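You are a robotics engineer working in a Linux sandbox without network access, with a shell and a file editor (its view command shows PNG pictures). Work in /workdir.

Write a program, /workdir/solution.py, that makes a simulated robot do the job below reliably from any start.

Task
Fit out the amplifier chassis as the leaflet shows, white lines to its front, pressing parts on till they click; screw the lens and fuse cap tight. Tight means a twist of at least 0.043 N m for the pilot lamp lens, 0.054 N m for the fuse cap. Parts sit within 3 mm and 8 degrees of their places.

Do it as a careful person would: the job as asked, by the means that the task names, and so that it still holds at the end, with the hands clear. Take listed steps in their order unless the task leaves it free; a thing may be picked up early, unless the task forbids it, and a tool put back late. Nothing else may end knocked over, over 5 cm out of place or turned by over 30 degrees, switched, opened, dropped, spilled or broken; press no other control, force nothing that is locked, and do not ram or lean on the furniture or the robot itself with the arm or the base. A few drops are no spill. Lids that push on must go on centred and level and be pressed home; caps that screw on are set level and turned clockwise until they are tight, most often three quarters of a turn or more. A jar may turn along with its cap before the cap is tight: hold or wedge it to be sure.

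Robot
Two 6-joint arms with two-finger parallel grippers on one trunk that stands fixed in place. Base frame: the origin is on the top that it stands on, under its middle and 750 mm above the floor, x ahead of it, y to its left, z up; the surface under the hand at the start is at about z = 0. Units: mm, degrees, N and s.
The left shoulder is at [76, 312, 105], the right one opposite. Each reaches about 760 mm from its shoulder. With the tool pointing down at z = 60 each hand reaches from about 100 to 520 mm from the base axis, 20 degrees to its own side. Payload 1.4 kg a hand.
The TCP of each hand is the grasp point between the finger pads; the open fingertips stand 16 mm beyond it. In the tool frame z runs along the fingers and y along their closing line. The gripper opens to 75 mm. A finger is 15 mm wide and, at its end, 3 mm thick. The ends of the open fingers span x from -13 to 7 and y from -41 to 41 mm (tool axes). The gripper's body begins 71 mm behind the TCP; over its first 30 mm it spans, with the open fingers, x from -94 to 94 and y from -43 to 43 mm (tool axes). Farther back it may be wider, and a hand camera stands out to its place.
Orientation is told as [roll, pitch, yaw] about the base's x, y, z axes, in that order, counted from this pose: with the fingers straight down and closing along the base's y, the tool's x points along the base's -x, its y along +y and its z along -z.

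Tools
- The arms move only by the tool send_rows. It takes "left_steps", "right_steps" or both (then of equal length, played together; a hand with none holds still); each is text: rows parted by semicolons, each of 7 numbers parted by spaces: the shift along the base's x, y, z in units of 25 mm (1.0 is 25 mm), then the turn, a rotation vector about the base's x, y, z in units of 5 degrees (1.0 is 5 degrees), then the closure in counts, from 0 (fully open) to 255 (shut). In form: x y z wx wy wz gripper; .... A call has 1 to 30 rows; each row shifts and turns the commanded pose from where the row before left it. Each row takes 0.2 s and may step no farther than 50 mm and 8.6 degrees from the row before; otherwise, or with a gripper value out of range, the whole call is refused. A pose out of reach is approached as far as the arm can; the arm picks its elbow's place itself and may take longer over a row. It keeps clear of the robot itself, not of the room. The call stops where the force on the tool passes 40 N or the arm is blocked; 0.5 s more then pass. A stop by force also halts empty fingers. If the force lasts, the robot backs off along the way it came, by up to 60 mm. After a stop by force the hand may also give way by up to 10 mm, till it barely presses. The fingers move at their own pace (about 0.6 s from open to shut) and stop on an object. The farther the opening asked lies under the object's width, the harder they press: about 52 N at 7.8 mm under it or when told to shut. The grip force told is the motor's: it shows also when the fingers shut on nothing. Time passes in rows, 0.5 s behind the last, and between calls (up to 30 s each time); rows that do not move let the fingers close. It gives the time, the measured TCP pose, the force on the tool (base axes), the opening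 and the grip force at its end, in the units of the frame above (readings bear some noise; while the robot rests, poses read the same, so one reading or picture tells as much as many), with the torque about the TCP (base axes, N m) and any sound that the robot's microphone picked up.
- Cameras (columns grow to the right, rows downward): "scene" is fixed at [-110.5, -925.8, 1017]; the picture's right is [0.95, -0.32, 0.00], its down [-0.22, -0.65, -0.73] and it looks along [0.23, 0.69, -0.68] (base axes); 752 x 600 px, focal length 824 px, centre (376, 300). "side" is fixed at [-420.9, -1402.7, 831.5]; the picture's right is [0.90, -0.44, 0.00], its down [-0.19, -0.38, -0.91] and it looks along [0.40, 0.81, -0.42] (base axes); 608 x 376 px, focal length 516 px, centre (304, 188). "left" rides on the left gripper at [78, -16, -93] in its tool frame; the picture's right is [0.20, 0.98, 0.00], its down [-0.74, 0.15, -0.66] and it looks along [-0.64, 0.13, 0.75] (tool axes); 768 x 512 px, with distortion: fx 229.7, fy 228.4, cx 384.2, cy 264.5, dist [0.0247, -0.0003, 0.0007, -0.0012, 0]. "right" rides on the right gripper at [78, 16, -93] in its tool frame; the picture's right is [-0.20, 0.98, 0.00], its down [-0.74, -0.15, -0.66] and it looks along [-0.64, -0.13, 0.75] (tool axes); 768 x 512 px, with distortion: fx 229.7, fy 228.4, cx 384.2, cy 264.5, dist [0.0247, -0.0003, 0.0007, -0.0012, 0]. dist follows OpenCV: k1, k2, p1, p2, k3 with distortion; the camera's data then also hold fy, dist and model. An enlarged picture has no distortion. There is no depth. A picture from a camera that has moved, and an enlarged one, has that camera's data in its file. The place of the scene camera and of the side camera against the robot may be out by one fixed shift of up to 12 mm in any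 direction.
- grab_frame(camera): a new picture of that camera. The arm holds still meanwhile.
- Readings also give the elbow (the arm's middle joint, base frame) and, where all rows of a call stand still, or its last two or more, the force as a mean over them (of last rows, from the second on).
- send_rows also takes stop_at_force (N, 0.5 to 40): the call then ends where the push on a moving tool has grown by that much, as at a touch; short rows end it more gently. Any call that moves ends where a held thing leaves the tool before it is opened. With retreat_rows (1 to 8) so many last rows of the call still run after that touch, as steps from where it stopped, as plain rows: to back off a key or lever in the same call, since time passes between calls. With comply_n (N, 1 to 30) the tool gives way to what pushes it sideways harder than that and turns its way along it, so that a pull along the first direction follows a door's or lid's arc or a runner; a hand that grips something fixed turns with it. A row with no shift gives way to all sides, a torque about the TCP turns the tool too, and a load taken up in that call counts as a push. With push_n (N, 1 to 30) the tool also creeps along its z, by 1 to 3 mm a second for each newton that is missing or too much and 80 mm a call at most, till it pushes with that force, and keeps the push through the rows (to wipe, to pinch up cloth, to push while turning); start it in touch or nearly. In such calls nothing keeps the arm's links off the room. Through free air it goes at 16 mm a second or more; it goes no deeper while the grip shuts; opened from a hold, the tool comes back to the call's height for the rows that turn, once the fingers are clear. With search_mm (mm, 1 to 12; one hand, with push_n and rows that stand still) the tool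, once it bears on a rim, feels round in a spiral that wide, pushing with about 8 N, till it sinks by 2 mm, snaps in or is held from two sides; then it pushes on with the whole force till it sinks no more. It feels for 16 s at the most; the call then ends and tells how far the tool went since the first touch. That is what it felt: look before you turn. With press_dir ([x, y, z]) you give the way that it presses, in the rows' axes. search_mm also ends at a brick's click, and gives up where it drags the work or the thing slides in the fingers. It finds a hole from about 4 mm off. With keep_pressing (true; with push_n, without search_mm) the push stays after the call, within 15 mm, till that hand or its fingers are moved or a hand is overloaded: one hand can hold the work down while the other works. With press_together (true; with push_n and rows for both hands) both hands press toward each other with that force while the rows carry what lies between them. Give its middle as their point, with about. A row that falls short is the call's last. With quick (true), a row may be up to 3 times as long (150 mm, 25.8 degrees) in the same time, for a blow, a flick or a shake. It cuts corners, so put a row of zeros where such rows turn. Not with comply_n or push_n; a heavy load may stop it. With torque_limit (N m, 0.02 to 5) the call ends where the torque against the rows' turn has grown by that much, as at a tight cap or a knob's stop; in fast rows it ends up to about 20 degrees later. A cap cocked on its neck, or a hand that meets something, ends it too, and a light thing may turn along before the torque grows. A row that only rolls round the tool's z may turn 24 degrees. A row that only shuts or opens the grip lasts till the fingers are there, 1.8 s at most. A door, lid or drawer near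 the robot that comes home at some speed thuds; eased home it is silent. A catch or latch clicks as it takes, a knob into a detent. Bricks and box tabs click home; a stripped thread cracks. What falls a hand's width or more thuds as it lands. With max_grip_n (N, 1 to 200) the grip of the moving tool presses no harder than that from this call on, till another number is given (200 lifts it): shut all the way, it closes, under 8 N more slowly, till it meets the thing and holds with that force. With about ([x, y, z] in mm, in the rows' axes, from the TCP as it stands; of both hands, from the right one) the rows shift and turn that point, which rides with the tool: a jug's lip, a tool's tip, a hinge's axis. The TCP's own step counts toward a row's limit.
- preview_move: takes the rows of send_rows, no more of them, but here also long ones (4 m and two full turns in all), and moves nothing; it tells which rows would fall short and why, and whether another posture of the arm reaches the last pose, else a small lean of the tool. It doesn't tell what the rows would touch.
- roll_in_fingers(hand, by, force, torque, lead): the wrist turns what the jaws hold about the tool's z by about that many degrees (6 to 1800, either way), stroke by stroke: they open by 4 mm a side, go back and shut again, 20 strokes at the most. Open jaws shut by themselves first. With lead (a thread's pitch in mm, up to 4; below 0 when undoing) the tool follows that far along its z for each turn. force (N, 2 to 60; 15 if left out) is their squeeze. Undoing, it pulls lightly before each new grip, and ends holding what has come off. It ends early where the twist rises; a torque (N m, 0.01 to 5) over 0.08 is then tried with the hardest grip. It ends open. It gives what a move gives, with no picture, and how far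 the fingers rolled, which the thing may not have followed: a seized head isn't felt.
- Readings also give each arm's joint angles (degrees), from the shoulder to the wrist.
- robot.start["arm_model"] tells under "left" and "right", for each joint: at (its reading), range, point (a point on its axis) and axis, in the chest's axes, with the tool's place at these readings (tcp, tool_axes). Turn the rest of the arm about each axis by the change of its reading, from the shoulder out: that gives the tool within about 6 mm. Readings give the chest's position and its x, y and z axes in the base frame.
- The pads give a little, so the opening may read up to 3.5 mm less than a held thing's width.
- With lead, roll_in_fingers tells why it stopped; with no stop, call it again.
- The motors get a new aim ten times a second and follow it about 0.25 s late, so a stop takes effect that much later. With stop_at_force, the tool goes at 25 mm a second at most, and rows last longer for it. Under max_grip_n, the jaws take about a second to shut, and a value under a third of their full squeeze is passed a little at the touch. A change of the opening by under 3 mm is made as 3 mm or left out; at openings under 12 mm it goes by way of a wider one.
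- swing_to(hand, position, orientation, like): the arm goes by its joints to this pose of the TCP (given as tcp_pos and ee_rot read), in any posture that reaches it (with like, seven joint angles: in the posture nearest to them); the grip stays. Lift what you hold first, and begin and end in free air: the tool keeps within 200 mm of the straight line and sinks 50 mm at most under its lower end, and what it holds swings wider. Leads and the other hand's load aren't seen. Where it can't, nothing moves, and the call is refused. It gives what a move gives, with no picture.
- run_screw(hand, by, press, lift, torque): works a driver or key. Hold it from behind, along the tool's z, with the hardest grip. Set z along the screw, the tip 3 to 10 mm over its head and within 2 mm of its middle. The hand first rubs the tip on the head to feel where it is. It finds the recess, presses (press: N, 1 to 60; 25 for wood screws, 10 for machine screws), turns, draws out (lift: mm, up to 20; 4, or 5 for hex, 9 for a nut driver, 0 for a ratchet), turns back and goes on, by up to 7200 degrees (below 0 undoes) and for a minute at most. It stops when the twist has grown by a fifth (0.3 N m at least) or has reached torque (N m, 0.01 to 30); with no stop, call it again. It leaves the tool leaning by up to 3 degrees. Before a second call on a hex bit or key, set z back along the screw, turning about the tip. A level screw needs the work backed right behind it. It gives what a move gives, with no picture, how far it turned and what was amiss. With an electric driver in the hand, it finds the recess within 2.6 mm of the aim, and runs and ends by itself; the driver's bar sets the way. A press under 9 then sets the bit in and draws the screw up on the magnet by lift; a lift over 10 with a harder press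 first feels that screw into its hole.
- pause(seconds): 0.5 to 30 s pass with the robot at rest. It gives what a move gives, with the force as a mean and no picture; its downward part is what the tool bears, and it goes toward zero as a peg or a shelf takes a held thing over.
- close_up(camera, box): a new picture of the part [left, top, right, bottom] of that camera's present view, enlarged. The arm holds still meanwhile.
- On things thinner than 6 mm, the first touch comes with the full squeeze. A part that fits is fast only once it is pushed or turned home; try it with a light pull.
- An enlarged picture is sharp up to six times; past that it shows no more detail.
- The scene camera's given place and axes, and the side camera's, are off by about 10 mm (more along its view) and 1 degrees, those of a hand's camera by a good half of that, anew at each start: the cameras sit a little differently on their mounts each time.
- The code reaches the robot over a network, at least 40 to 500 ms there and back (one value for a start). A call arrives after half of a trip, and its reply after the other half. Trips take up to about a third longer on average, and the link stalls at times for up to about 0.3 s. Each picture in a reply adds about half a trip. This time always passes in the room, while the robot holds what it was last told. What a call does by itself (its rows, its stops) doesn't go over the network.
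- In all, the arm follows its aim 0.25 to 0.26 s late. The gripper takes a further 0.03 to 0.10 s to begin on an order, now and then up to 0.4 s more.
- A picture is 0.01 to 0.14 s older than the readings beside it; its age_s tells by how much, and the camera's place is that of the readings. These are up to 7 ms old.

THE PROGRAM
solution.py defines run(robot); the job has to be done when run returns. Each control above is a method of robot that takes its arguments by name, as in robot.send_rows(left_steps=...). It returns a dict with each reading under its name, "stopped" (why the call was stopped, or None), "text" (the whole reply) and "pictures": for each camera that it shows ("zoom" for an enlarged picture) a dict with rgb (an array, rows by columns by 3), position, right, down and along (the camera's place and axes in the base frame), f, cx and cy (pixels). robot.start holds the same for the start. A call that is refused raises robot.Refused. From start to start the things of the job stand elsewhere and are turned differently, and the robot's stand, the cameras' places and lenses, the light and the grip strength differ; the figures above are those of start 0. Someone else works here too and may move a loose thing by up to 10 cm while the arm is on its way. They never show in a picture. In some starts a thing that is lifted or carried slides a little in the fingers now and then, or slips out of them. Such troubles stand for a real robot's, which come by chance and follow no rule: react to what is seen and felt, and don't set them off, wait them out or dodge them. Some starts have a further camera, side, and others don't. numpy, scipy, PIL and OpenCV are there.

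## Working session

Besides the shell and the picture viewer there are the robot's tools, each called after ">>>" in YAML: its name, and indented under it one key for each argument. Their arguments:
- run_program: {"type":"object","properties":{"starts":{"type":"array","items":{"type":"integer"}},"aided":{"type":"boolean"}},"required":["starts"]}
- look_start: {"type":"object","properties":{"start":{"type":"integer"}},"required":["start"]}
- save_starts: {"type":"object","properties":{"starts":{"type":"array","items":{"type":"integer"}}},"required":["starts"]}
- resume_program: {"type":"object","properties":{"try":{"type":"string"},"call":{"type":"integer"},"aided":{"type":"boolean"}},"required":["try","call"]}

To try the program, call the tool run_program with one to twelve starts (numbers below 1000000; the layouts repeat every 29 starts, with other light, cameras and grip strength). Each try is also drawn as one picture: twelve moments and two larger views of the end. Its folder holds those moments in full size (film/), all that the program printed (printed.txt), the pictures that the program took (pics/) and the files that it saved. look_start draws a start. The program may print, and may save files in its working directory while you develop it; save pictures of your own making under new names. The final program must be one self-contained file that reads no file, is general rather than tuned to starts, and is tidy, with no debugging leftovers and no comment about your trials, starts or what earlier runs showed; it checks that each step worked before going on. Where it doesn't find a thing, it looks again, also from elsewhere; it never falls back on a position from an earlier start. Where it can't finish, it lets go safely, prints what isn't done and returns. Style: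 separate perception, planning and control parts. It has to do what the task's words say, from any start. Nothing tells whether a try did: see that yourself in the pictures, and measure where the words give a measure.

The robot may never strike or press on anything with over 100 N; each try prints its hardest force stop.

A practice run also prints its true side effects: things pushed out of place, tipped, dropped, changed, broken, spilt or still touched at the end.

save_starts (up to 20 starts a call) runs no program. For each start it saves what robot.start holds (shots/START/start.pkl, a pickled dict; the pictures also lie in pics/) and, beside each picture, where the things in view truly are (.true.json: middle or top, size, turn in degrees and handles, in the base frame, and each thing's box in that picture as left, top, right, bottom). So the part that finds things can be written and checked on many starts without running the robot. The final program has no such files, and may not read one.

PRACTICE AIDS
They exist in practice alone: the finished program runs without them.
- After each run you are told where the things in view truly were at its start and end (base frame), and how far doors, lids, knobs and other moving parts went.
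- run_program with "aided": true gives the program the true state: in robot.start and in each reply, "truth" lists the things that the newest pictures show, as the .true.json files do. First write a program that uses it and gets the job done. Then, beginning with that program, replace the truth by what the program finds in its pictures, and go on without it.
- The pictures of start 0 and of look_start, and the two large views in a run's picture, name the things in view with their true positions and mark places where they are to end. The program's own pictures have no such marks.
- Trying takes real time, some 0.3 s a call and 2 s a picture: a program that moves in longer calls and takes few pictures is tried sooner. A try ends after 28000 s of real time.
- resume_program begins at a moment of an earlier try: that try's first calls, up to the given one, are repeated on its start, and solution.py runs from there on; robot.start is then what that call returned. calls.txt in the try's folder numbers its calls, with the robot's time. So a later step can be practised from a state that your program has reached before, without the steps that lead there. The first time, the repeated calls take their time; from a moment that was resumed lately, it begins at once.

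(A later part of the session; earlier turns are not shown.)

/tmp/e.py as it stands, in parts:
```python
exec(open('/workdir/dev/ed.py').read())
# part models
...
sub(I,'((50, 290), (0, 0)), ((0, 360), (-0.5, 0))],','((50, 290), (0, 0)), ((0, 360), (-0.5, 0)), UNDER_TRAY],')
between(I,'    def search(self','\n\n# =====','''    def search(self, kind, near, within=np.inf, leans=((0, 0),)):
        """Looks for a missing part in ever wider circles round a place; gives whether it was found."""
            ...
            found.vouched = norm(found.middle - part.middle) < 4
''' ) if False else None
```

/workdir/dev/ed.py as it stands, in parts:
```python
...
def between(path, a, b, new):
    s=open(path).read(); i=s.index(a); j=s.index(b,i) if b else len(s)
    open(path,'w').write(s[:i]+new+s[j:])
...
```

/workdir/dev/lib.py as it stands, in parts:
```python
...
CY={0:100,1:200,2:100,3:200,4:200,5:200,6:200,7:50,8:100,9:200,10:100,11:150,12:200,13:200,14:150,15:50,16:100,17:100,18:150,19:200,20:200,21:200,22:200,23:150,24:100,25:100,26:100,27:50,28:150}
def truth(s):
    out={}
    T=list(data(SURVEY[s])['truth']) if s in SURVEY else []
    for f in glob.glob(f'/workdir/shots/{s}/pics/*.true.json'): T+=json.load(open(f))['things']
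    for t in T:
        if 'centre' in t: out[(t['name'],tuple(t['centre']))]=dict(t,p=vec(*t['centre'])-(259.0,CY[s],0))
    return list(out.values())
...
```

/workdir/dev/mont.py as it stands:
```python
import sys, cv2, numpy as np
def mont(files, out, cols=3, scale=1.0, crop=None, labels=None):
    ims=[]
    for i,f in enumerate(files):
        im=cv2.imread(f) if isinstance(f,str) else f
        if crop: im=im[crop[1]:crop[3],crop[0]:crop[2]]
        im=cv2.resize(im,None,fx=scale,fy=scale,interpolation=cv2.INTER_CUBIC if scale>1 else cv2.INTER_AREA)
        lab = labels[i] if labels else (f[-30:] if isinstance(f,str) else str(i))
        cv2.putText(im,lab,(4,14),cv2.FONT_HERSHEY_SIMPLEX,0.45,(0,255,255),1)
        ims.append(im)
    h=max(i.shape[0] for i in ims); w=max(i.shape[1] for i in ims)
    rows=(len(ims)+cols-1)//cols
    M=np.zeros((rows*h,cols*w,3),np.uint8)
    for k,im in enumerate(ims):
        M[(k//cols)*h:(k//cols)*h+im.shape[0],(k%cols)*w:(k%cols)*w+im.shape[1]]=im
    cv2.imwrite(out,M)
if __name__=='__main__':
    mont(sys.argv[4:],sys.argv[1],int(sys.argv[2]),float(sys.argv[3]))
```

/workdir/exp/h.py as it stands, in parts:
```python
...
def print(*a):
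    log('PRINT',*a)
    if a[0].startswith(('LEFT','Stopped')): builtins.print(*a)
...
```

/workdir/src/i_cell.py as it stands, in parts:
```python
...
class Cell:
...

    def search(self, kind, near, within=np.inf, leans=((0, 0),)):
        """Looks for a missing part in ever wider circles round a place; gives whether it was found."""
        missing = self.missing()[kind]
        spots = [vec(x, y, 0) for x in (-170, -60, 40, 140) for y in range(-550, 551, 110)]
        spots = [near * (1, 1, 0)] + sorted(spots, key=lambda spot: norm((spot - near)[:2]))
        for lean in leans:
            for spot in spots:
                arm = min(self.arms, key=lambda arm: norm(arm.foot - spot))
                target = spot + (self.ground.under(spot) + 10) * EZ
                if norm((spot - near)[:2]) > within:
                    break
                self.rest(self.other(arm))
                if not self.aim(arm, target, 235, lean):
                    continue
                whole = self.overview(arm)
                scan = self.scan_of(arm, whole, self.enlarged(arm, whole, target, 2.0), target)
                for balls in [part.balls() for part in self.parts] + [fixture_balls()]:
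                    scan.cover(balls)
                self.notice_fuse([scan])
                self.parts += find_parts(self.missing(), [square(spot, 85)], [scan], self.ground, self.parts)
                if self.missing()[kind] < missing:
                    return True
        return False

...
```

```bash
cd /workdir && cat dev/ed.py && cat > /tmp/e2.py <<'EOF'
exec(open('/workdir/dev/ed.py').read())
t=open('/tmp/e.py').read()
new=t[t.index("'''    def search(self, kind, near")+3:t.rindex("''' ) if False")]
between(I,'    def search(self',None,new)
EOF
python /tmp/e2.py && tail -60 src/i_cell.py; grep -l ROLL runs/*/log.txt; cat dev/p1.py | head -60
```

```text
def sub(path, old, new, count=1):
    s=open(path).read(); assert s.count(old)>=1, (path, old)
    if count==1: assert s.count(old)==1, ('many',path,old)
    open(path,'w').write(s.replace(old,new))
def between(path, a, b, new):
    s=open(path).read(); i=s.index(a); j=s.index(b,i) if b else len(s)
    open(path,'w').write(s[:i]+new+s[j:])
A1,A2,A3,B,C,D,E,F,G,H,I,J=['/workdir/src/'+n+'.py' for n in 'a1_geometry a2_bench a3_parts b_view c_register d_scan e_find f_paths g_moves h_arm i_cell j_job'.split()]
HH='/workdir/exp/h.py'
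    def complete_survey(self, arm):
        """Looks from other sides for the parts that are still missing at an arm's end of the bench."""
        for kind in LAID_OUT[arm.name]:
            while self.missing()[kind] and self.search(kind, self.last_seen[kind], 190, LEANS[1:2]):
                pass
        if self.missing()[FUSE] and arm.name == "left":
            self.search(FUSE, FUSE_STAND, 0, LEANS[1:])

    def missing(self):
        return {kind: kind.count - sum(part.kind is kind for part in self.parts) for kind in KINDS}

    def search(self, kind, near, within=np.inf, leans=((0, 0),)):
        """Looks for a missing part in ever wider circles round a place; gives whether it was found."""
        missing = self.missing()[kind]
        for usual in leans:
            looks = [(spot, usual) for spot in [near[:2], *itertools.product((-170, -60, 40, 140), range(-550, 551, 110))]] + [UNDER_TRAY]
            for spot, lean in sorted(looks, key=lambda look: norm(near[:2] - look[0])):
                if norm(near[:2] - spot) <= within:
                    self.scour(vec(*spot, 0), lean)
                if self.missing()[kind] < missing:
                    return True
        return False

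    def scour(self, spot, lean):
        """Looks round a spot for all the parts that are missing."""
        arm = min(self.arms, key=lambda arm: norm(arm.foot - spot))
        target = spot + (self.ground.under(spot) + 10) * EZ
        self.rest(self.other(arm))
        if not self.aim(arm, target, 235, lean):
            return
        whole = self.overview(arm)
        scan = self.scan_of(arm, whole, self.enlarged(arm, whole, target, 2.0), target)
        for balls in [part.balls() for part in self.parts] + [fixture_balls()]:
            scan.cover(balls)
        self.notice_fuse([scan])
        x0, x1, y0, y1 = square(spot, 100)
        found = find_parts(self.missing(), [(x0, min(x1, 205), y0, y1)], [scan], self.ground, self.parts)
        self.parts += found
        for part in found:
            if part.likeness < CERTAIN and not self.confirms(arm, part):
                self.parts.remove(part)

    def confirms(self, arm, part):
        """Whether a part that has been seen from where the camera is shows from another side too."""
        seen_from, looks = unit(apply(arm.tool, CAMERA_AT) - part.middle), 0
        for lean in LEANS + (UNDER_TRAY[1],):
            if looks < 2 and angle_between(vec(*lean, 1), seen_from) > 14 and self.aim(arm, part.middle, 185, lean):
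                if self.look_again(arm, part):
                    return True
                looks += 1
        return looks == 0

    def look_round_for(self, part):
        """Forgets a part that is not where it was thought to be, and looks for it near there."""
        self.parts.remove(part)
        self.last_seen[part.kind], known = part.middle, list(self.parts)
        self.search(part.kind, part.middle, 170)
        for found in [other for other in self.parts if other.kind is part.kind and other not in known][:1]:
            found.history, found.failures, found.nudges = part.history, part.failures, part.nudges
            found.vouched = norm(found.middle - part.middle) < 4
runs/029_start174/log.txt
runs/029_start175/log.txt
runs/029_start179/log.txt
runs/029_start183/log.txt
runs/029_start187/log.txt
runs/029_start190/log.txt
runs/029_start191/log.txt
exec(open('/workdir/dev/lib.py').read())
F={}
for n in 'ab': F.update(pickle.load(open(f'/workdir/dev/found{n}.pkl','rb')))
KN={k.name:k for k in KINDS}
class A:
    def __init__(s,name,st,x):
        s.name=name; s.kinematics=Kinematics(st['arm_model'][name],st['chest position']); s.model=ArmModel(s.kinematics,vec(260,120,0)); s.model.x=x
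        s.foot=s.model.on_bench(s.kinematics.base*(1,1,0)); s.q=vec(50*s.kinematics.sign_of_side,-28,108,80,0,0)
    solids=Arm.solids; stand=Arm.stand_solids
def setup(s):
    st=pickle.load(open(f'/workdir/shots/{s}/start.pkl','rb')); D=data(SURVEY[s])
    arms=[A(n,st,D['x'][n]) for n in('left','right')]
    parts=[]
    for n in('left','right'):
        for name,T,sc,l in F[s,n]:
            p=Part(KN[name],T,sc); p.line_seen=l; parts.append(p)
    parts.append(Part(FUSE,pose(p=FUSE_STAND*(1,1,0)+9*EZ)))
    if s==23:
        parts.append(placed(POWER,vec(165,441,15.5),level(115))); parts.append(placed(PREAMP,vec(67,253,37),unit(vec(-0.3,0.1,0.9))))
    return arms,parts
def setup_truth(s,flip=0):
    st=pickle.load(open(f'/workdir/shots/{s}/start.pkl','rb')); x=np.zeros(25); x[14]=120-CY[s]
    arms=[A(n,st,x.copy()) for n in('left','right')]; parts=[]; rnd=np.random.default_rng(s)
    kinds={v:k for k,v in NAMES.items() if 'knob' not in k.name}
    for t in truth(s):
        k=next((k for n,k in kinds.items() if t['name'].startswith(n)),None)
        if k is None or any(norm(p.middle-t['p'])<9 for p in parts): continue
        if t['tilt']<50: parts.append(placed(k,t['p'],EZ,level(t['yaw']-90))); parts[-1].line_seen=True
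        else: parts.append(placed(k,t['p'],level(t['yaw']+90+180*((flip+rnd.integers(2))%2)),-EZ))
    for k in (BLACK_KNOB,)*3+(RED_KNOB,)*2+(CAP,LENS,FUSE):
        while sum(p.kind is k for p in parts)<k.count:
            p=Part(k,pose(rot(EZ*rnd.uniform(0,360)),FUSE_STAND*(1,1,0)+9*EZ if k is FUSE else (rnd.uniform(-105,75),rnd.uniform(-440,-230),9))); p.line_seen=True
            if k is FUSE or all(overlap(p,o)<-12 for o in parts): parts.append(p)
    return arms,parts
if __name__=='__main__':
  ground=Ground(); random=np.random.default_rng(0)
  for s in [int(a) for a in sys.argv[1].split(',')]:
    arms,parts=setup(s); print('=== layout',s,CY[s]); n=0; T0=time.time()
    for seat in leaflet():
        for step in range(5):
            t0=time.time(); options=[p for p in parts if p.kind is seat.kind and not p.fitted]
            if not options: print(seat.name,'no part'); break
            pl=[]
            for p in options:
                base=floors()+fixtures()+furniture()+[so for o in parts if o is not p for so in o.solids()]
                rooms={a:Room(base+a.stand()+arms[1-i].solids()) for i,a in enumerate(arms)}
                pl.append(Planner(rooms,ground,p,seat,0.0,random))
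            if not any(x.can_be_taken() for x in pl):
                for x in pl: x.reach_in()
                print('   reach in')
            for how in('to_seat','upright','laid_down'):
                m=cheapest(getattr(x,how)() for x in pl)
                if np.isfinite(m.cost): break
            if not np.isfinite(m.cost): print('  ',seat.name,seat.kind.name,'NO MOVE',[(p.middle.round().tolist(),round(p.tilt),x.can_be_taken(),[len(f[0]) for f in x.fits.values()]) for p,x in zip(options,pl)],f'{time.time()-t0:.1f}s'); break
            p=m.part; tool=p.T@m.grip; t2=m.place@m.grip; n+=1
            print(f"   {seat.kind.name[:8]:8s} {how:9s} {m.arm.name[0]} c{m.cost:.1f} from {p.middle.round()} t{p.tilt:.0f} lean {angle_between(m.grip[:3,2],-EZ):.0f} h{m.grip[2,3]:.0f} tool {angle_between(tool[:3,2],-EZ):.0f}->{angle_between(t2[:3,2],-EZ):.0f} to {m.place[:3,3].round()} {time.time()-t0:.1f}s")
            p.T=m.place
            if m.seated: p.fitted=True; break
    print('moves',n,f'cpu {time.time()-T0:.0f}')
```

```bash
cd /workdir && for s in 174 175 179 183 187 190 191; do echo "== $s"; grep -A9 ROLL runs/029_start$s/log.txt | cut -c1-190 | head -34; done 2>&1 | head -170
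```

```text
== 174
 152   234  TAKE left ROLL c-0.7 [157.8 485.1 17. ] t93 lean83 h36 gap0 tool10>10 to [132.5 517.5 18.9] t93
 155   241   again #28 cam0.5 True moved 0.7 like 0.55 power tub [157.8 485.2 16.3] t92.8 l-160 | err [-0.2 -0.8 0.3] t93
 157   244     glide 1 tcp[157.3 484.4 59.1] F[-1.4 -1. -0.9] Mz-0.02 gap0.0 g41 aim[-1.1 -0.3 -1. ]
 158   246     glide 1 tcp[156.2 486.2 51.4] F[0. 0.1 1.3] Mz0.03 gap0.0 g40 aim[-0. -0.5 -1.2]
 159   251     glide 5 tcp[132. 478.6 46.6] F[-0.1 0.1 1.6] Mz0.01 gap0.0 g40 aim[-3.6 -1.5 -3.8]
 160   253     glide 1 tcp[128.8 475.7 52. ] F[-1.4 -0.9 -0.7] Mz0.03 gap0.0 g40 aim[-0.4 1.4 5.3]
 162   253   again #29 cam0.3 True moved 6.8 like 0.70 power tub [150.4 482.9 16.3] t92.8 l-164? | err [ 0.4 -0.1 0.3] t93
 162   253  TAKE left park c47.0 [150.4 482.9 16.3] t93 lean78 h29 gap32 tool27>12 to [-121.7 539.2 16. ] t90
 165   258   again #30 cam0.3 True moved 0.6 like 0.77 power tub [151. 482.8 16.1] t92.8 l-166? | err [ 1. -0.2 0.1] t93
 168   263     close_in True 2 [0.8 1.1 -1.7] tcp[143.4 488.5 27.3] F[-2.4 -1.3 4.2] Mz0.02 gap44.1 g0 aim[1.2 1.5 -1. ]
== 175
 148   193  TAKE left ROLL c-1.0 [18.4 528.6 15.6] t90 lean89 h44 gap0 tool10>10 to [53.3 514.8 15.6] t90
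 151   200   again #25 unplaced cam0.0 True moved 1.5 like 1.05 capacitor [ 16.9 528.4 15.7] t90.0 l93? | err [-1.1 0.4 -0.3] t90
 153   203     glide 1 tcp[7.3 529.2 62.9] F[-0.4 -0.3 1. ] Mz-0.02 gap0.0 g43 aim[-0.6 -0.5 -3.5]
 154   204     glide 1 tcp[6.3 530.2 51.9] F[0. 0. -0.4] Mz0.02 gap0.0 g42 aim[0.3 0.1 -0.4]
 155   209     glide 5 tcp[7.8 504.6 47.2] F[-0.3 0.6 2.5] Mz0.01 gap0.0 g43 aim[-0.4 -5.2 -3.1]
 156   211     glide 1 tcp[4.9 498.3 52.7] F[-1.2 -1.1 -0.4] Mz0.00 gap0.0 g43 aim[3.4 0.6 5.8]
 158   211   again #26 unplaced cam0.0 True moved 2.5 like 0.91 capacitor [ 18.8 515.3 15.4] t90.0 l93? | err [-0.2 0.3 -0.6] t90
 158   211  TAKE left park c45.6 [18.8 515.3 15.4] t90 lean90 h39 gap32 tool20>0 to [-153. 504.4 16.2] t90
 161   214   again #27 unplaced cam0.0 True moved 1.6 like 1.18 capacitor [ 20.3 515.2 14.9] t90.0 l93? | err [ 1.3 0.2 -1.1] t90
 165   219   grip moved [-0. 0.4 -0.2] foot[54.2 517.2 14.9] t90.0 F[0.6 -0.7 1.4] Mz-0.02 gap30.7 g60 aim[-0.3 0.3 0.5]
== 179
 183   238  TAKE left ROLL c12.3 [161.3 484.6 16.4] t92 lean73 h45 gap0 tool20>20 to [135.4 522.5 18.1] t92
 186   246   again #34 unplaced cam0.0 True moved 2.6 like 0.35 rectifier [159.8 482.7 15.5] t92.2 l-158 | err [-1.2 -2.3 0.5] t92
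 188   249     glide 1 tcp[155. 476.7 61.5] F[-0.8 0.7 0.2] Mz0.04 gap0.0 g38 aim[1.3 -0.8 -4.4]
 189   250     glide 1 tcp[156.9 479.1 49.1] F[0.5 2.1 -0.3] Mz-0.04 gap0.0 g38 aim[-0.7 0. 0.6]
 190   255     glide 5 tcp[140.7 479.2 46.3] F[1.6 1. 1. ] Mz0.01 gap0.0 g38 aim[-12.5 -8. -4.1]
 191   257     glide 1 tcp[130.2 473. 50.6] F[0.8 -0.4 -0.6] Mz0.02 gap0.0 g38 aim[-2. -1.9 6.1]
 193   257   again #35 unplaced cam0.0 True moved 8.1 like 0.60 rectifier [155.3 482.3 16.1] t93.9 l-158 | err [ 0.3 -1.7 1.1] t92
 193   257  TAKE left park c54.0 [155.3 482.3 16.1] t94 lean90 h44 gap28 tool18>0 to [-148.3 542.7 16. ] t90
 196   262   again #36 cam0.5 True moved 1.0 like 0.63 rectifier [155.4 483.2 16. ] t92.2 l-163 | err [ 0.4 -0.8 1. ] t92
 200   267   grip moved [0.7 0.9 -0.2] foot[145.1 525.4 17.7] t92.2 F[0.6 0.8 0.4] Mz0.00 gap30.2 g50 aim[0.1 -0.6 1.2]
--
 249   340  TAKE left ROLL c-2.4 [169.7 352. 16.8] t90 lean90 h32 gap0 tool10>10 to [153.3 318.4 16.8] t90
 252   347   again #43 cam0.4 True moved 1.1 like 1.42 capacitor [169.5 352.6 15.8] t90.0 l-1? | err [ 0.5 0.6 -0.2] t90
 254   350     glide 1 tcp[171. 351.5 63.3] F[0. 0.5 0.9] Mz0.00 gap0.0 g38 aim[0.5 -1.3 -3.6]
 255   351     glide 1 tcp[173.3 351.4 52.3] F[0.2 1.4 -0.4] Mz0.02 gap0.0 g38 aim[0. -0.9 -0.4]
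 256   356     glide 5 tcp[149.6 354.1 49.2] F[1.1 0.3 2.6] Mz0.00 gap0.0 g38 aim[-8. -2.6 -4.7]
 257   358     glide 1 tcp[142.7 348.5 53. ] F[0.5 0.3 -1.1] Mz-0.02 gap0.0 g39 aim[-0.9 2.8 6. ]
 259   358   again #44 cam0.1 True moved 3.5 like 1.45 capacitor [157.3 352.7 15.5] t90.0 l-1? | err [ 0.3 0.7 -0.5] t90
 259   358  TAKE left park c53.1 [157.3 352.7 15.5] t90 lean96 h31 gap32 tool18>9 to [-76. 505. 16.2] t90
 262   363   again #45 cam0.5 True moved 0.9 like 1.38 capacitor [157.8 353.4 15.3] t90.0 l-1? | err [ 0.8 1.4 -0.7] t90
 266   368   grip moved [-0.2 -0.2 0. ] foot[157. 319.4 15.3] t90.0 F[-0.6 1.2 0.9] Mz0.01 gap30.6 g50 aim[0.4 0.1 -0.2]
== 183
 418   596  TAKE left ROLL c-7.8 [122.3 219.5 10.6] t90 lean90 h31 gap0 tool0>0 to [113.8 189.8 10.6] t90
 421   601   again #65 cam0.5 True moved 0.9 like 0.59 preamp tu [122.5 220.2 10.1] t90.0 | err [0.5 1.2 0.1] t90
 423   604     glide 1 tcp[125.2 222.3 48.2] F[0.5 -0.9 0.7] Mz-0.02 gap0.0 g45 aim[-1. -0.3 -0.9]
 424   605     glide 1 tcp[125.4 222.4 40. ] F[-1.7 0.3 0.4] Mz-0.02 gap0.0 g45 aim[-1.2 -0.4 -0.7]
 425   609     glide 5 tcp[145.3 207.2 37.1] F[0. -0.5 2.5] Mz-0.01 gap0.0 g44 aim[-2.3 -0.4 -5.3]
 426   611     glide 1 tcp[142.1 205.9 43.6] F[-1.9 -0.1 0. ] Mz0.01 gap0.0 g45 aim[1. 0.7 2.7]
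 428   611   again #66 unplaced cam0.0 True moved 11.1 like 0.68 preamp tu [124.1 220. 10.5] t90.0 | err [1.1 2. 0.5] t90
 428   611  TAKE left ROLL c-7.7 [124.1 220. 10.5] t90 lean90 h31 gap0 tool0>0 to [115.1 190.3 10.5] t90
 431   613   again #67 cam0.3 True moved 0.6 like 0.61 preamp tu [123.8 219.5 10.3] t90.0 | err [0.8 1.5 0.3] t90
 433   616     glide 1 tcp[127.1 221.9 50.3] F[1.3 0.7 1.2] Mz-0.02 gap0.0 g44 aim[-1.6 -0.1 -2.8]
 434   617     glide 1 tcp[125.8 220.8 39.9] F[2. 1.4 1.1] Mz-0.03 gap0.0 g45 aim[-0.1 0.2 -0.4]
 435   621     glide 5 tcp[145.5 204.2 34.5] F[-0.8 -0.9 0.4] Mz-0.02 gap0.0 g44 aim[-1.5 1.7 -2.5]
 436   623     glide 1 tcp[143.7 204.3 43.4] F[-1. -0.2 -0.1] Mz0.05 gap0.0 g44 aim[0.5 1.3 3.1]
 438   623   again #68 unplaced cam0.0 True moved 1.4 like 0.68 preamp tu [132.4 212.3 9.5] t90.0 | err [ 0.4 1.3 -0.5] t90
 438   623  TAKE left park c58.0 [132.4 212.3 9.5] t90 lean87 h42 gap20 tool28>4 to [-55.3 310.8 19.2] t90
 441   634   again #69 cam0.4 True moved 1.0 like 0.67 preamp tu [133. 211.6 9.9] t90.0 | err [ 1. 0.6 -0.1] t90
 444   637     close_in True 2 [-0.2 0.4 -2.5] tcp[138.2 224.8 25.2] F[-1.5 0.9 4.8] Mz0.02 gap26.9 g0 aim[1. -1.2 -2. ]
== 187
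 119   161  TAKE left ROLL c-9.9 [-28.6 522.9 15.8] t93 lean94 h48 gap0 tool10>10 to [8.7 505.6 17.7] t93
 122   168   again #21 unplaced cam0.0 True moved 1.6 like 0.52 power tub [-29.5 523.6 14.7] t92.8 l85? | err [-1.5 1.6 -1.3] t93
 124   171     glide 1 tcp[-41. 523.6 57.4] F[-1. -1.7 -0.3] Mz-0.02 gap0.0 g36 aim[0.8 0.9 -1.2]
 125   172     glide 1 tcp[-39.8 527.4 47.5] F[-0.7 -0.7 -0.6] Mz-0.02 gap0.0 g35 aim[-0.5 -1.4 0.8]
 125   172     close_in True 2 [-0.1 1.3 1.1] tcp[-39.8 527.4 47.5] F[-0.7 -0.7 -0.6] Mz-0.02 gap0.0 g35 aim[-0.5 -1.4 0.8]
 126   177     glide 5 tcp[-45.4 499.7 37. ] F[-1.4 -0.6 0.8] Mz-0.01 gap0.0 g36 aim[2.4 -2.5 3.7]
 127   179     glide 1 tcp[-45.5 498.3 49.1] F[0.8 -0.6 -0.1] Mz0.00 gap0.0 g36 aim[3.1 -1.3 6.2]
 129   179   again #22 unplaced cam0.0 True moved 30.5 like 0.68 power tub [-32.8 478.1 15.1] t92.8 l175 | err [ 1.2 1.1 -0.9] t93
 129   179  TAKE left park c45.4 [-32.8 478.1 15.1] t93 lean90 h18 gap32 tool3>0 to [-86.5 490. 16. ] t90
 130   183    get_clear left [0.9 -3. 13.6]
== 190
 292   438  TAKE left ROLL c-8.6 [87.6 520. 10.3] t90 lean83 h30 gap0 tool10>10 to [116.5 509. 10.3] t90
 295   444   again #42 unplaced cam0.0 True moved 6.5 like 0.34 preamp tu [ 83.1 524.7 10.8] t90.0 | err [-3.9 5.7 0.8] t90
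 297   447     glide 1 tcp[81.6 524. 51.2] F[0. 0.9 0.7] Mz0.00 gap0.0 g35 aim[-1.5 -1.9 -2.4]
 298   448     glide 1 tcp[80.8 520.7 38.3] F[-1.2 -0.8 1.3] Mz0.00 gap0.0 g35 aim[0.9 -0.2 2.6]
 298   448     close_in True 2 [1.1 -0.8 2.5] tcp[80.8 520.7 38.3] F[-1.2 -0.8 1.3] Mz0.00 gap0.0 g35 aim[0.9 -0.2 2.6]
 299   452     glide 5 tcp[81.5 498.3 37.5] F[-0.1 -0.1 0.9] Mz0.02 gap0.0 g35 aim[1.2 -2. -4.1]
 300   455     glide 1 tcp[80.7 495.8 43.7] F[0.3 0.2 -0.2] Mz0.02 gap0.0 g35 aim[2. 0.5 4.3]
 302   455   again #43 unplaced cam0.0 True moved 2.8 like 0.36 preamp tu [ 89.3 505.4 10.2] t90.0 | err [ 1.3 -1.6 0.2] t90
 302   455  TAKE left park c48.7 [89.3 505.4 10.2] t90 lean78 h58 gap20 tool12>12 to [-6.5 430. 19.2] t90
 305   459   again #44 cam0.3 True moved 2.3 like 0.39 preamp tu [ 89.1 507.8 10.3] t90.0 | err [1.1 0.8 0.3] t90
== 191
  88   144  TAKE left ROLL c-14.1 [111.3 248.4 16.2] t93 lean93 h40 gap0 tool0>0 to [125.5 209.8 18.1] t93
  92   152   again #19 cam0.2 True moved 1.1 like 0.95 power tub [111.8 248.6 15.1] t92.8 l179 | err [0.8 0.6 0.1] t93
  94   156     glide 1 tcp[113.6 252. 56.2] F[0. 0.1 1.5] Mz0.03 gap0.0 g45 aim[-1.7 0.1 -0.1]
  95   158     glide 1 tcp[111.8 251.4 48.5] F[0.8 -0.5 0. ] Mz0.00 gap0.0 g45 aim[-0.1 0.5 -0.3]
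  96   163     glide 5 tcp[140.5 250. 39.5] F[-1.1 -0.1 0.5] Mz0.01 gap0.0 g45 aim[0.3 1.7 1.2]
  97   165     glide 1 tcp[139.4 249.6 50. ] F[0.7 -0.7 0.2] Mz0.03 gap0.0 g45 aim[1.3 2. 5.2]
  99   165   again #20 cam0.6 True moved 0.7 like 1.05 power tub [125.3 248.6 16. ] t92.8 l167 | err [0.3 0.6 1. ] t93
  99   165  TAKE left park c41.4 [125.3 248.6 16. ] t93 lean90 h55 gap28 tool4>0 to [-99.2 418.3 25. ] t90
 103   178   again #21 cam0.1 True moved 2.1 like 0.57 power tub [125.2 246.7 15.2] t92.8 l-179? | err [ 0.2 -1.3 0.2] t93
 105   182    > the left forearm leant on something, up to 7 N
--
 158   271  TAKE left ROLL c-13.4 [-12. 526.9 15.5] t93 lean101 h46 gap0 tool10>10 to [-47.9 507. 17.4] t93
 161   279   again #28 unplaced cam0.0 True moved 0.7 like 0.81 power tub [-12.6 527.2 15.5] t92.8 l99? | err [-0.6 0.2 0.5] t93
 163   283     glide 1 tcp[-4.9 529.8 58.8] F[-0.7 -0.6 -0.2] Mz-0.01 gap0.0 g46 aim[-0.9 -1.8 -1.5]
 164   284     glide 1 tcp[-3.9 528.1 49.3] F[0.1 0.3 0.1] Mz-0.02 gap0.0 g46 aim[-0.1 0.6 0.2]
 165   289     glide 5 tcp[-0.1 504.2 46.3] F[0.6 1.2 4.5] Mz-0.03 gap0.0 g46 aim[0.4 -4.3 -4.3]
 166   292     glide 1 tcp[-0.3 499.9 51.8] F[0.3 0.6 -0.2] Mz-0.01 gap0.0 g46 aim[0.6 0. 4.7]
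 168   292   again #29 unplaced cam0.0 True moved 10.7 like 0.85 power tub [-10.5 523.3 15.6] t92.8 l93 | err [ 1.5 0.3 -0.4] t93
 168   292  TAKE left ROLL c-14.0 [-10.5 523.3 15.6] t93 lean93 h40 gap0 tool0>0 to [-46.8 504. 17.5] t93
 171   296   again #30 unplaced cam0.0 True moved 1.1 like 0.76 power tub [-11.6 523.4 15.5] t92.8 l94 | err [ 0.4 0.4 -0.5] t93
 173   300     glide 1 tcp[-8.3 523.7 56.5] F[0.4 0.9 0.6] Mz-0.03 gap0.0 g46 aim[0.1 0.3 0. ]
 174   301     glide 1 tcp[-9.3 523.5 49.3] F[1. -0.1 0.4] Mz0.01 gap0.0 g46 aim[1. 0.5 -0.8]
 175   306     glide 5 tcp[-6.5 499.6 46.9] F[-0.7 0.7 2.5] Mz0.02 gap0.0 g46 aim[1.1 -3.9 -5.9]
 176   308     glide 1 tcp[-8.4 495.6 52.9] F[0. 0.7 0. ] Mz0.02 gap0.0 g46 aim[3.8 -0.4 2.7]
 178   308   again #31 unplaced cam0.0 True moved 0.4 like 0.83 power tub [ -8.9 508.6 15.4] t92.8 l-69 | err [ 1.1 -0.4 0.4] t93
 178   308  TAKE left park c42.1 [-8.9 508.6 15.4] t93 lean105 h43 gap28 tool17>15 to [-60.8 351.7 25. ] t90
 179   313    get_clear left [0.7 0.6 14.8]
 182   316   again #32 unplaced cam0.0 True moved 1.3 like 0.80 power tub [ -9.8 509.6 15.1] t92.8 l-67 | err [0.2 0.6 0.1] t93
```

```bash
cd /workdir && cat > /tmp/a.py <<'EOF'
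import sys; sys.argv=['x']
exec(open('/workdir/dev/lib.py').read())
for s in (6,22,23,13):
    print(s,CY[s])
    for t in truth(s):
        if t['p'][1]>200: print('  ',t['name'][:20],t['p'].round(),t['yaw'],t['tilt'],t.get('size'))
EOF
timeout 100 python /tmp/a.py; tail -30 runs/029_start196/log.txt | cut -c1-200; grep -n "power tub" runs/029_start196/log.txt | head -20 | cut -c1-200
```

```text
6 200
   mains fuse [-42. 247.  25.] -90.0 0 [6.0, 6.0, 32.0]
   power tube [154. 453.  15.] 18.0 93 [32.0, 32.0, 77.0]
   power tube [ 72. 251.  51.] -120.0 0 [32.0, 32.0, 77.0]
   rectifier tube [ -7. 423.  25.] -41.0 92 [32.0, 32.0, 87.0]
   filter capacitor [-34. 337.  25.] -17.0 90 [32.0, 32.0, 68.0]
   preamp tube [ 11. 352.  42.] -90.0 0 [20.0, 20.0, 56.0]
   preamp tube [ 11. 302.  42.] -90.0 0 [20.0, 20.0, 56.0]
   preamp tube [ 11. 252.  42.] -90.0 0 [20.0, 20.0, 56.0]
22 200
   mains fuse [-43. 246.  25.] -98.0 8 [6.0, 6.0, 32.0]
   power tube [120. 401.  15.] 8.0 93 [32.0, 32.0, 77.0]
   power tube [ 72. 251.  51.] -120.0 0 [32.0, 32.0, 77.0]
   rectifier tube [-47. 324.  25.] 58.0 92 [32.0, 32.0, 87.0]
   filter capacitor [ 72. 309.  46.] -110.0 0 [32.0, 32.0, 68.0]
   preamp tube [ -6. 437.  19.] -57.0 90 [20.0, 20.0, 56.0]
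   preamp tube [-28. 388.  19.] 92.0 90 [20.0, 20.0, 56.0]
   preamp tube [-28. 273.  23.] 81.0 101 [20.0, 20.0, 56.0]
23 150
   mains fuse [-42. 247.  25.] -90.0 0 [6.0, 6.0, 32.0]
   power tube [165. 441.  15.] -155.0 93 [32.0, 32.0, 77.0]
   power tube [-40. 349.  25.] -134.0 93 [32.0, 32.0, 77.0]
   rectifier tube [ 32. 425.  25.] 84.0 92 [32.0, 32.0, 87.0]
   filter capacitor [ 72. 309.  46.] -110.0 0 [32.0, 32.0, 68.0]
   preamp tube [-47. 299.  19.] -85.0 90 [20.0, 20.0, 56.0]
   preamp tube [-30. 404.  19.] -107.0 90 [20.0, 20.0, 56.0]
   preamp tube [ 67. 253.  37.] -34.0 20 [20.0, 20.0, 56.0]
13 200
   power tube [-52. 332.  25.] 146.0 93 [32.0, 32.0, 77.0]
   power tube [-28. 522.  16.] -93.0 93 [32.0, 32.0, 77.0]
   rectifier tube [ 14. 423.  25.] 57.0 92 [32.0, 32.0, 87.0]
   filter capacitor [-43. 382.  25.] -131.0 90 [32.0, 32.0, 68.0]
   preamp tube [-44. 287.  19.] -79.0 90 [20.0, 20.0, 56.0]
   preamp tube [ 11. 302.  42.] -90.0 0 [20.0, 20.0, 56.0]
   preamp tube [ 27. 215.  19.] -85.0 90 [20.0, 20.0, 56.0]
 102   163   inplace #18 cam0.2 True like 0.69 power tub [ 51. 140. 99.5] t0.0 l-180 | err [0. 0. 0.5] t0 dl0
 102   163 SEAT second power socket power tube cpu 37 mem 329 real 387
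 102   163  TAKE left park c57.9 [119.8 401.1 15.9] t93 lean112 h8 gap32 tool24>29 to [-116.5 520. 16. ] t90
 105   172   again #19 cam0.2 True moved 1.1 like 0.63 power tub [119.7 402.1 15.6] t92.8 l-178 | err [-0.3 1.1 0.6] t93
 109   178   grip moved [-0.1 0.1 0.1] foot[122.5 363.8 17.5] t92.8 F[0.5 -0.8 0.2] Mz0.00 gap31.2 g59 aim[0.4 -0.2 0.8]
 110   180   taken foot[121.2 367.1 37. ] t93.5 F[-0.2 -0.2 0.2] Mz-0.01 gap31.2 g59 aim[1.8 1.2 6.9]
 111   184    > stopped in row 10 (left hand): the held thing left the tool; the commanded pose is now the measured one
 112   185 PRINT power tube: the power tube has left the fingers
 112   185  SEARCH power tube [47.8 553.9 120.4]
 121   195  searched True ['power tub [172.2 489.7 15.9] t92.8 l-11? | err [ 2.2 -0.3 -0.1] t93']
 122   198    get_clear right [-0.4 0.2 -0.3]
 122   198  SEARCH power tube [172.2 489.7 15.9]
 125   204  searched True ['power tub [170.8 490.3 15.6] t92.8 l-13? | err [ 0.8 0.3 -0.4] t93']
 125   204 PRINT power tube: no way is found to take a power tube
 126   207    get_clear left [0.2 -0.7 0. ]
 127   208    get_clear right [0. 0. 0.]
 127   208  SEARCH power tube [170.8 490.3 15.6]
 130   213  searched True ['power tub [170.7 490.4 15.6] t92.8 l-14? | err [ 0.7 0.4 -0.4] t93']
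 130   213 PRINT power tube: no way is found to take a power tube
 131   217    get_clear left [-0.1 0.3 0.6]
 132   218    get_clear right [0. 0. 0.]
 132   218  SEARCH power tube [170.7 490.4 15.6]
 135   223  searched True ['power tub [170.5 490.7 15.5] t92.8 l-14? | err [ 0.5 0.7 -0.5] t93']
 135   223 PRINT power tube: no way is found to take a power tube
 136   226    get_clear left [-0. -0.1 -0.2]
 137   228    get_clear right [0. 0. 0.]
 137   228  SEARCH power tube [170.5 490.7 15.5]
 140   233  searched True ['power tub [170.6 490.6 15.5] t92.8 l-14? | err [ 0.6 0.6 -0.5] t93']
 140   233 PRINT Stopped: no way is found to take a power tube.
 141   239 PRINT LEFT ['second power socket', 'rectifier socket', 'capacitor socket', 'preamp socket 1', 'preamp socket 2', 'preamp socket 3', 'preamp tube 1', 'preamp tube 2', 'preamp tube 3', 'fuse 
6:  44    80      power tub [ 72.1 250.9 51.4] t0.0 l150 | err [ 0.1 -0.1 0.4] t0 dl0 sc187
8:  44    80      power tub [119.8 401.1 15.9] t92.8 l-178 | err [-0.2 0.1 0.9] t93 sc170
23:  80   127 SEAT first power socket power tube cpu 36 mem 329 real 271
25:  83   130   again #16 cam0.5 True moved 1.2 like 0.71 power tub [ 72.8 250.7 50.5] t0.0 l150 | err [ 0.8 -0.3 -0.5] t0 dl0
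28:  91   143   inhand #17 cam0.3  by [1.4 2.6 0.1] like 0.66 power tub [ 54.1 143.4 123.4] t1.5 l-180 | err [1.1 0.4 0.4] t1 dl-1
37: 102   163   inplace #18 cam0.2 True like 0.69 power tub [ 51. 140. 99.5] t0.0 l-180 | err [0. 0. 0.5] t0 dl0
38: 102   163 SEAT second power socket power tube cpu 37 mem 329 real 387
40: 105   172   again #19 cam0.2 True moved 1.1 like 0.63 power tub [119.7 402.1 15.6] t92.8 l-178 | err [-0.3 1.1 0.6] t93
44: 112   185 PRINT power tube: the power tube has left the fingers
45: 112   185  SEARCH power tube [47.8 553.9 120.4]
46: 121   195  searched True ['power tub [172.2 489.7 15.9] t92.8 l-11? | err [ 2.2 -0.3 -0.1] t93']
48: 122   198  SEARCH power tube [172.2 489.7 15.9]
49: 125   204  searched True ['power tub [170.8 490.3 15.6] t92.8 l-13? | err [ 0.8 0.3 -0.4] t93']
50: 125   204 PRINT power tube: no way is found to take a power tube
53: 127   208  SEARCH power tube [170.8 490.3 15.6]
54: 130   213  searched True ['power tub [170.7 490.4 15.6] t92.8 l-14? | err [ 0.7 0.4 -0.4] t93']
55: 130   213 PRINT power tube: no way is found to take a power tube
58: 132   218  SEARCH power tube [170.7 490.4 15.6]
59: 135   223  searched True ['power tub [170.5 490.7 15.5] t92.8 l-14? | err [ 0.5 0.7 -0.5] t93']
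60: 135   223 PRINT power tube: no way is found to take a power tube
```

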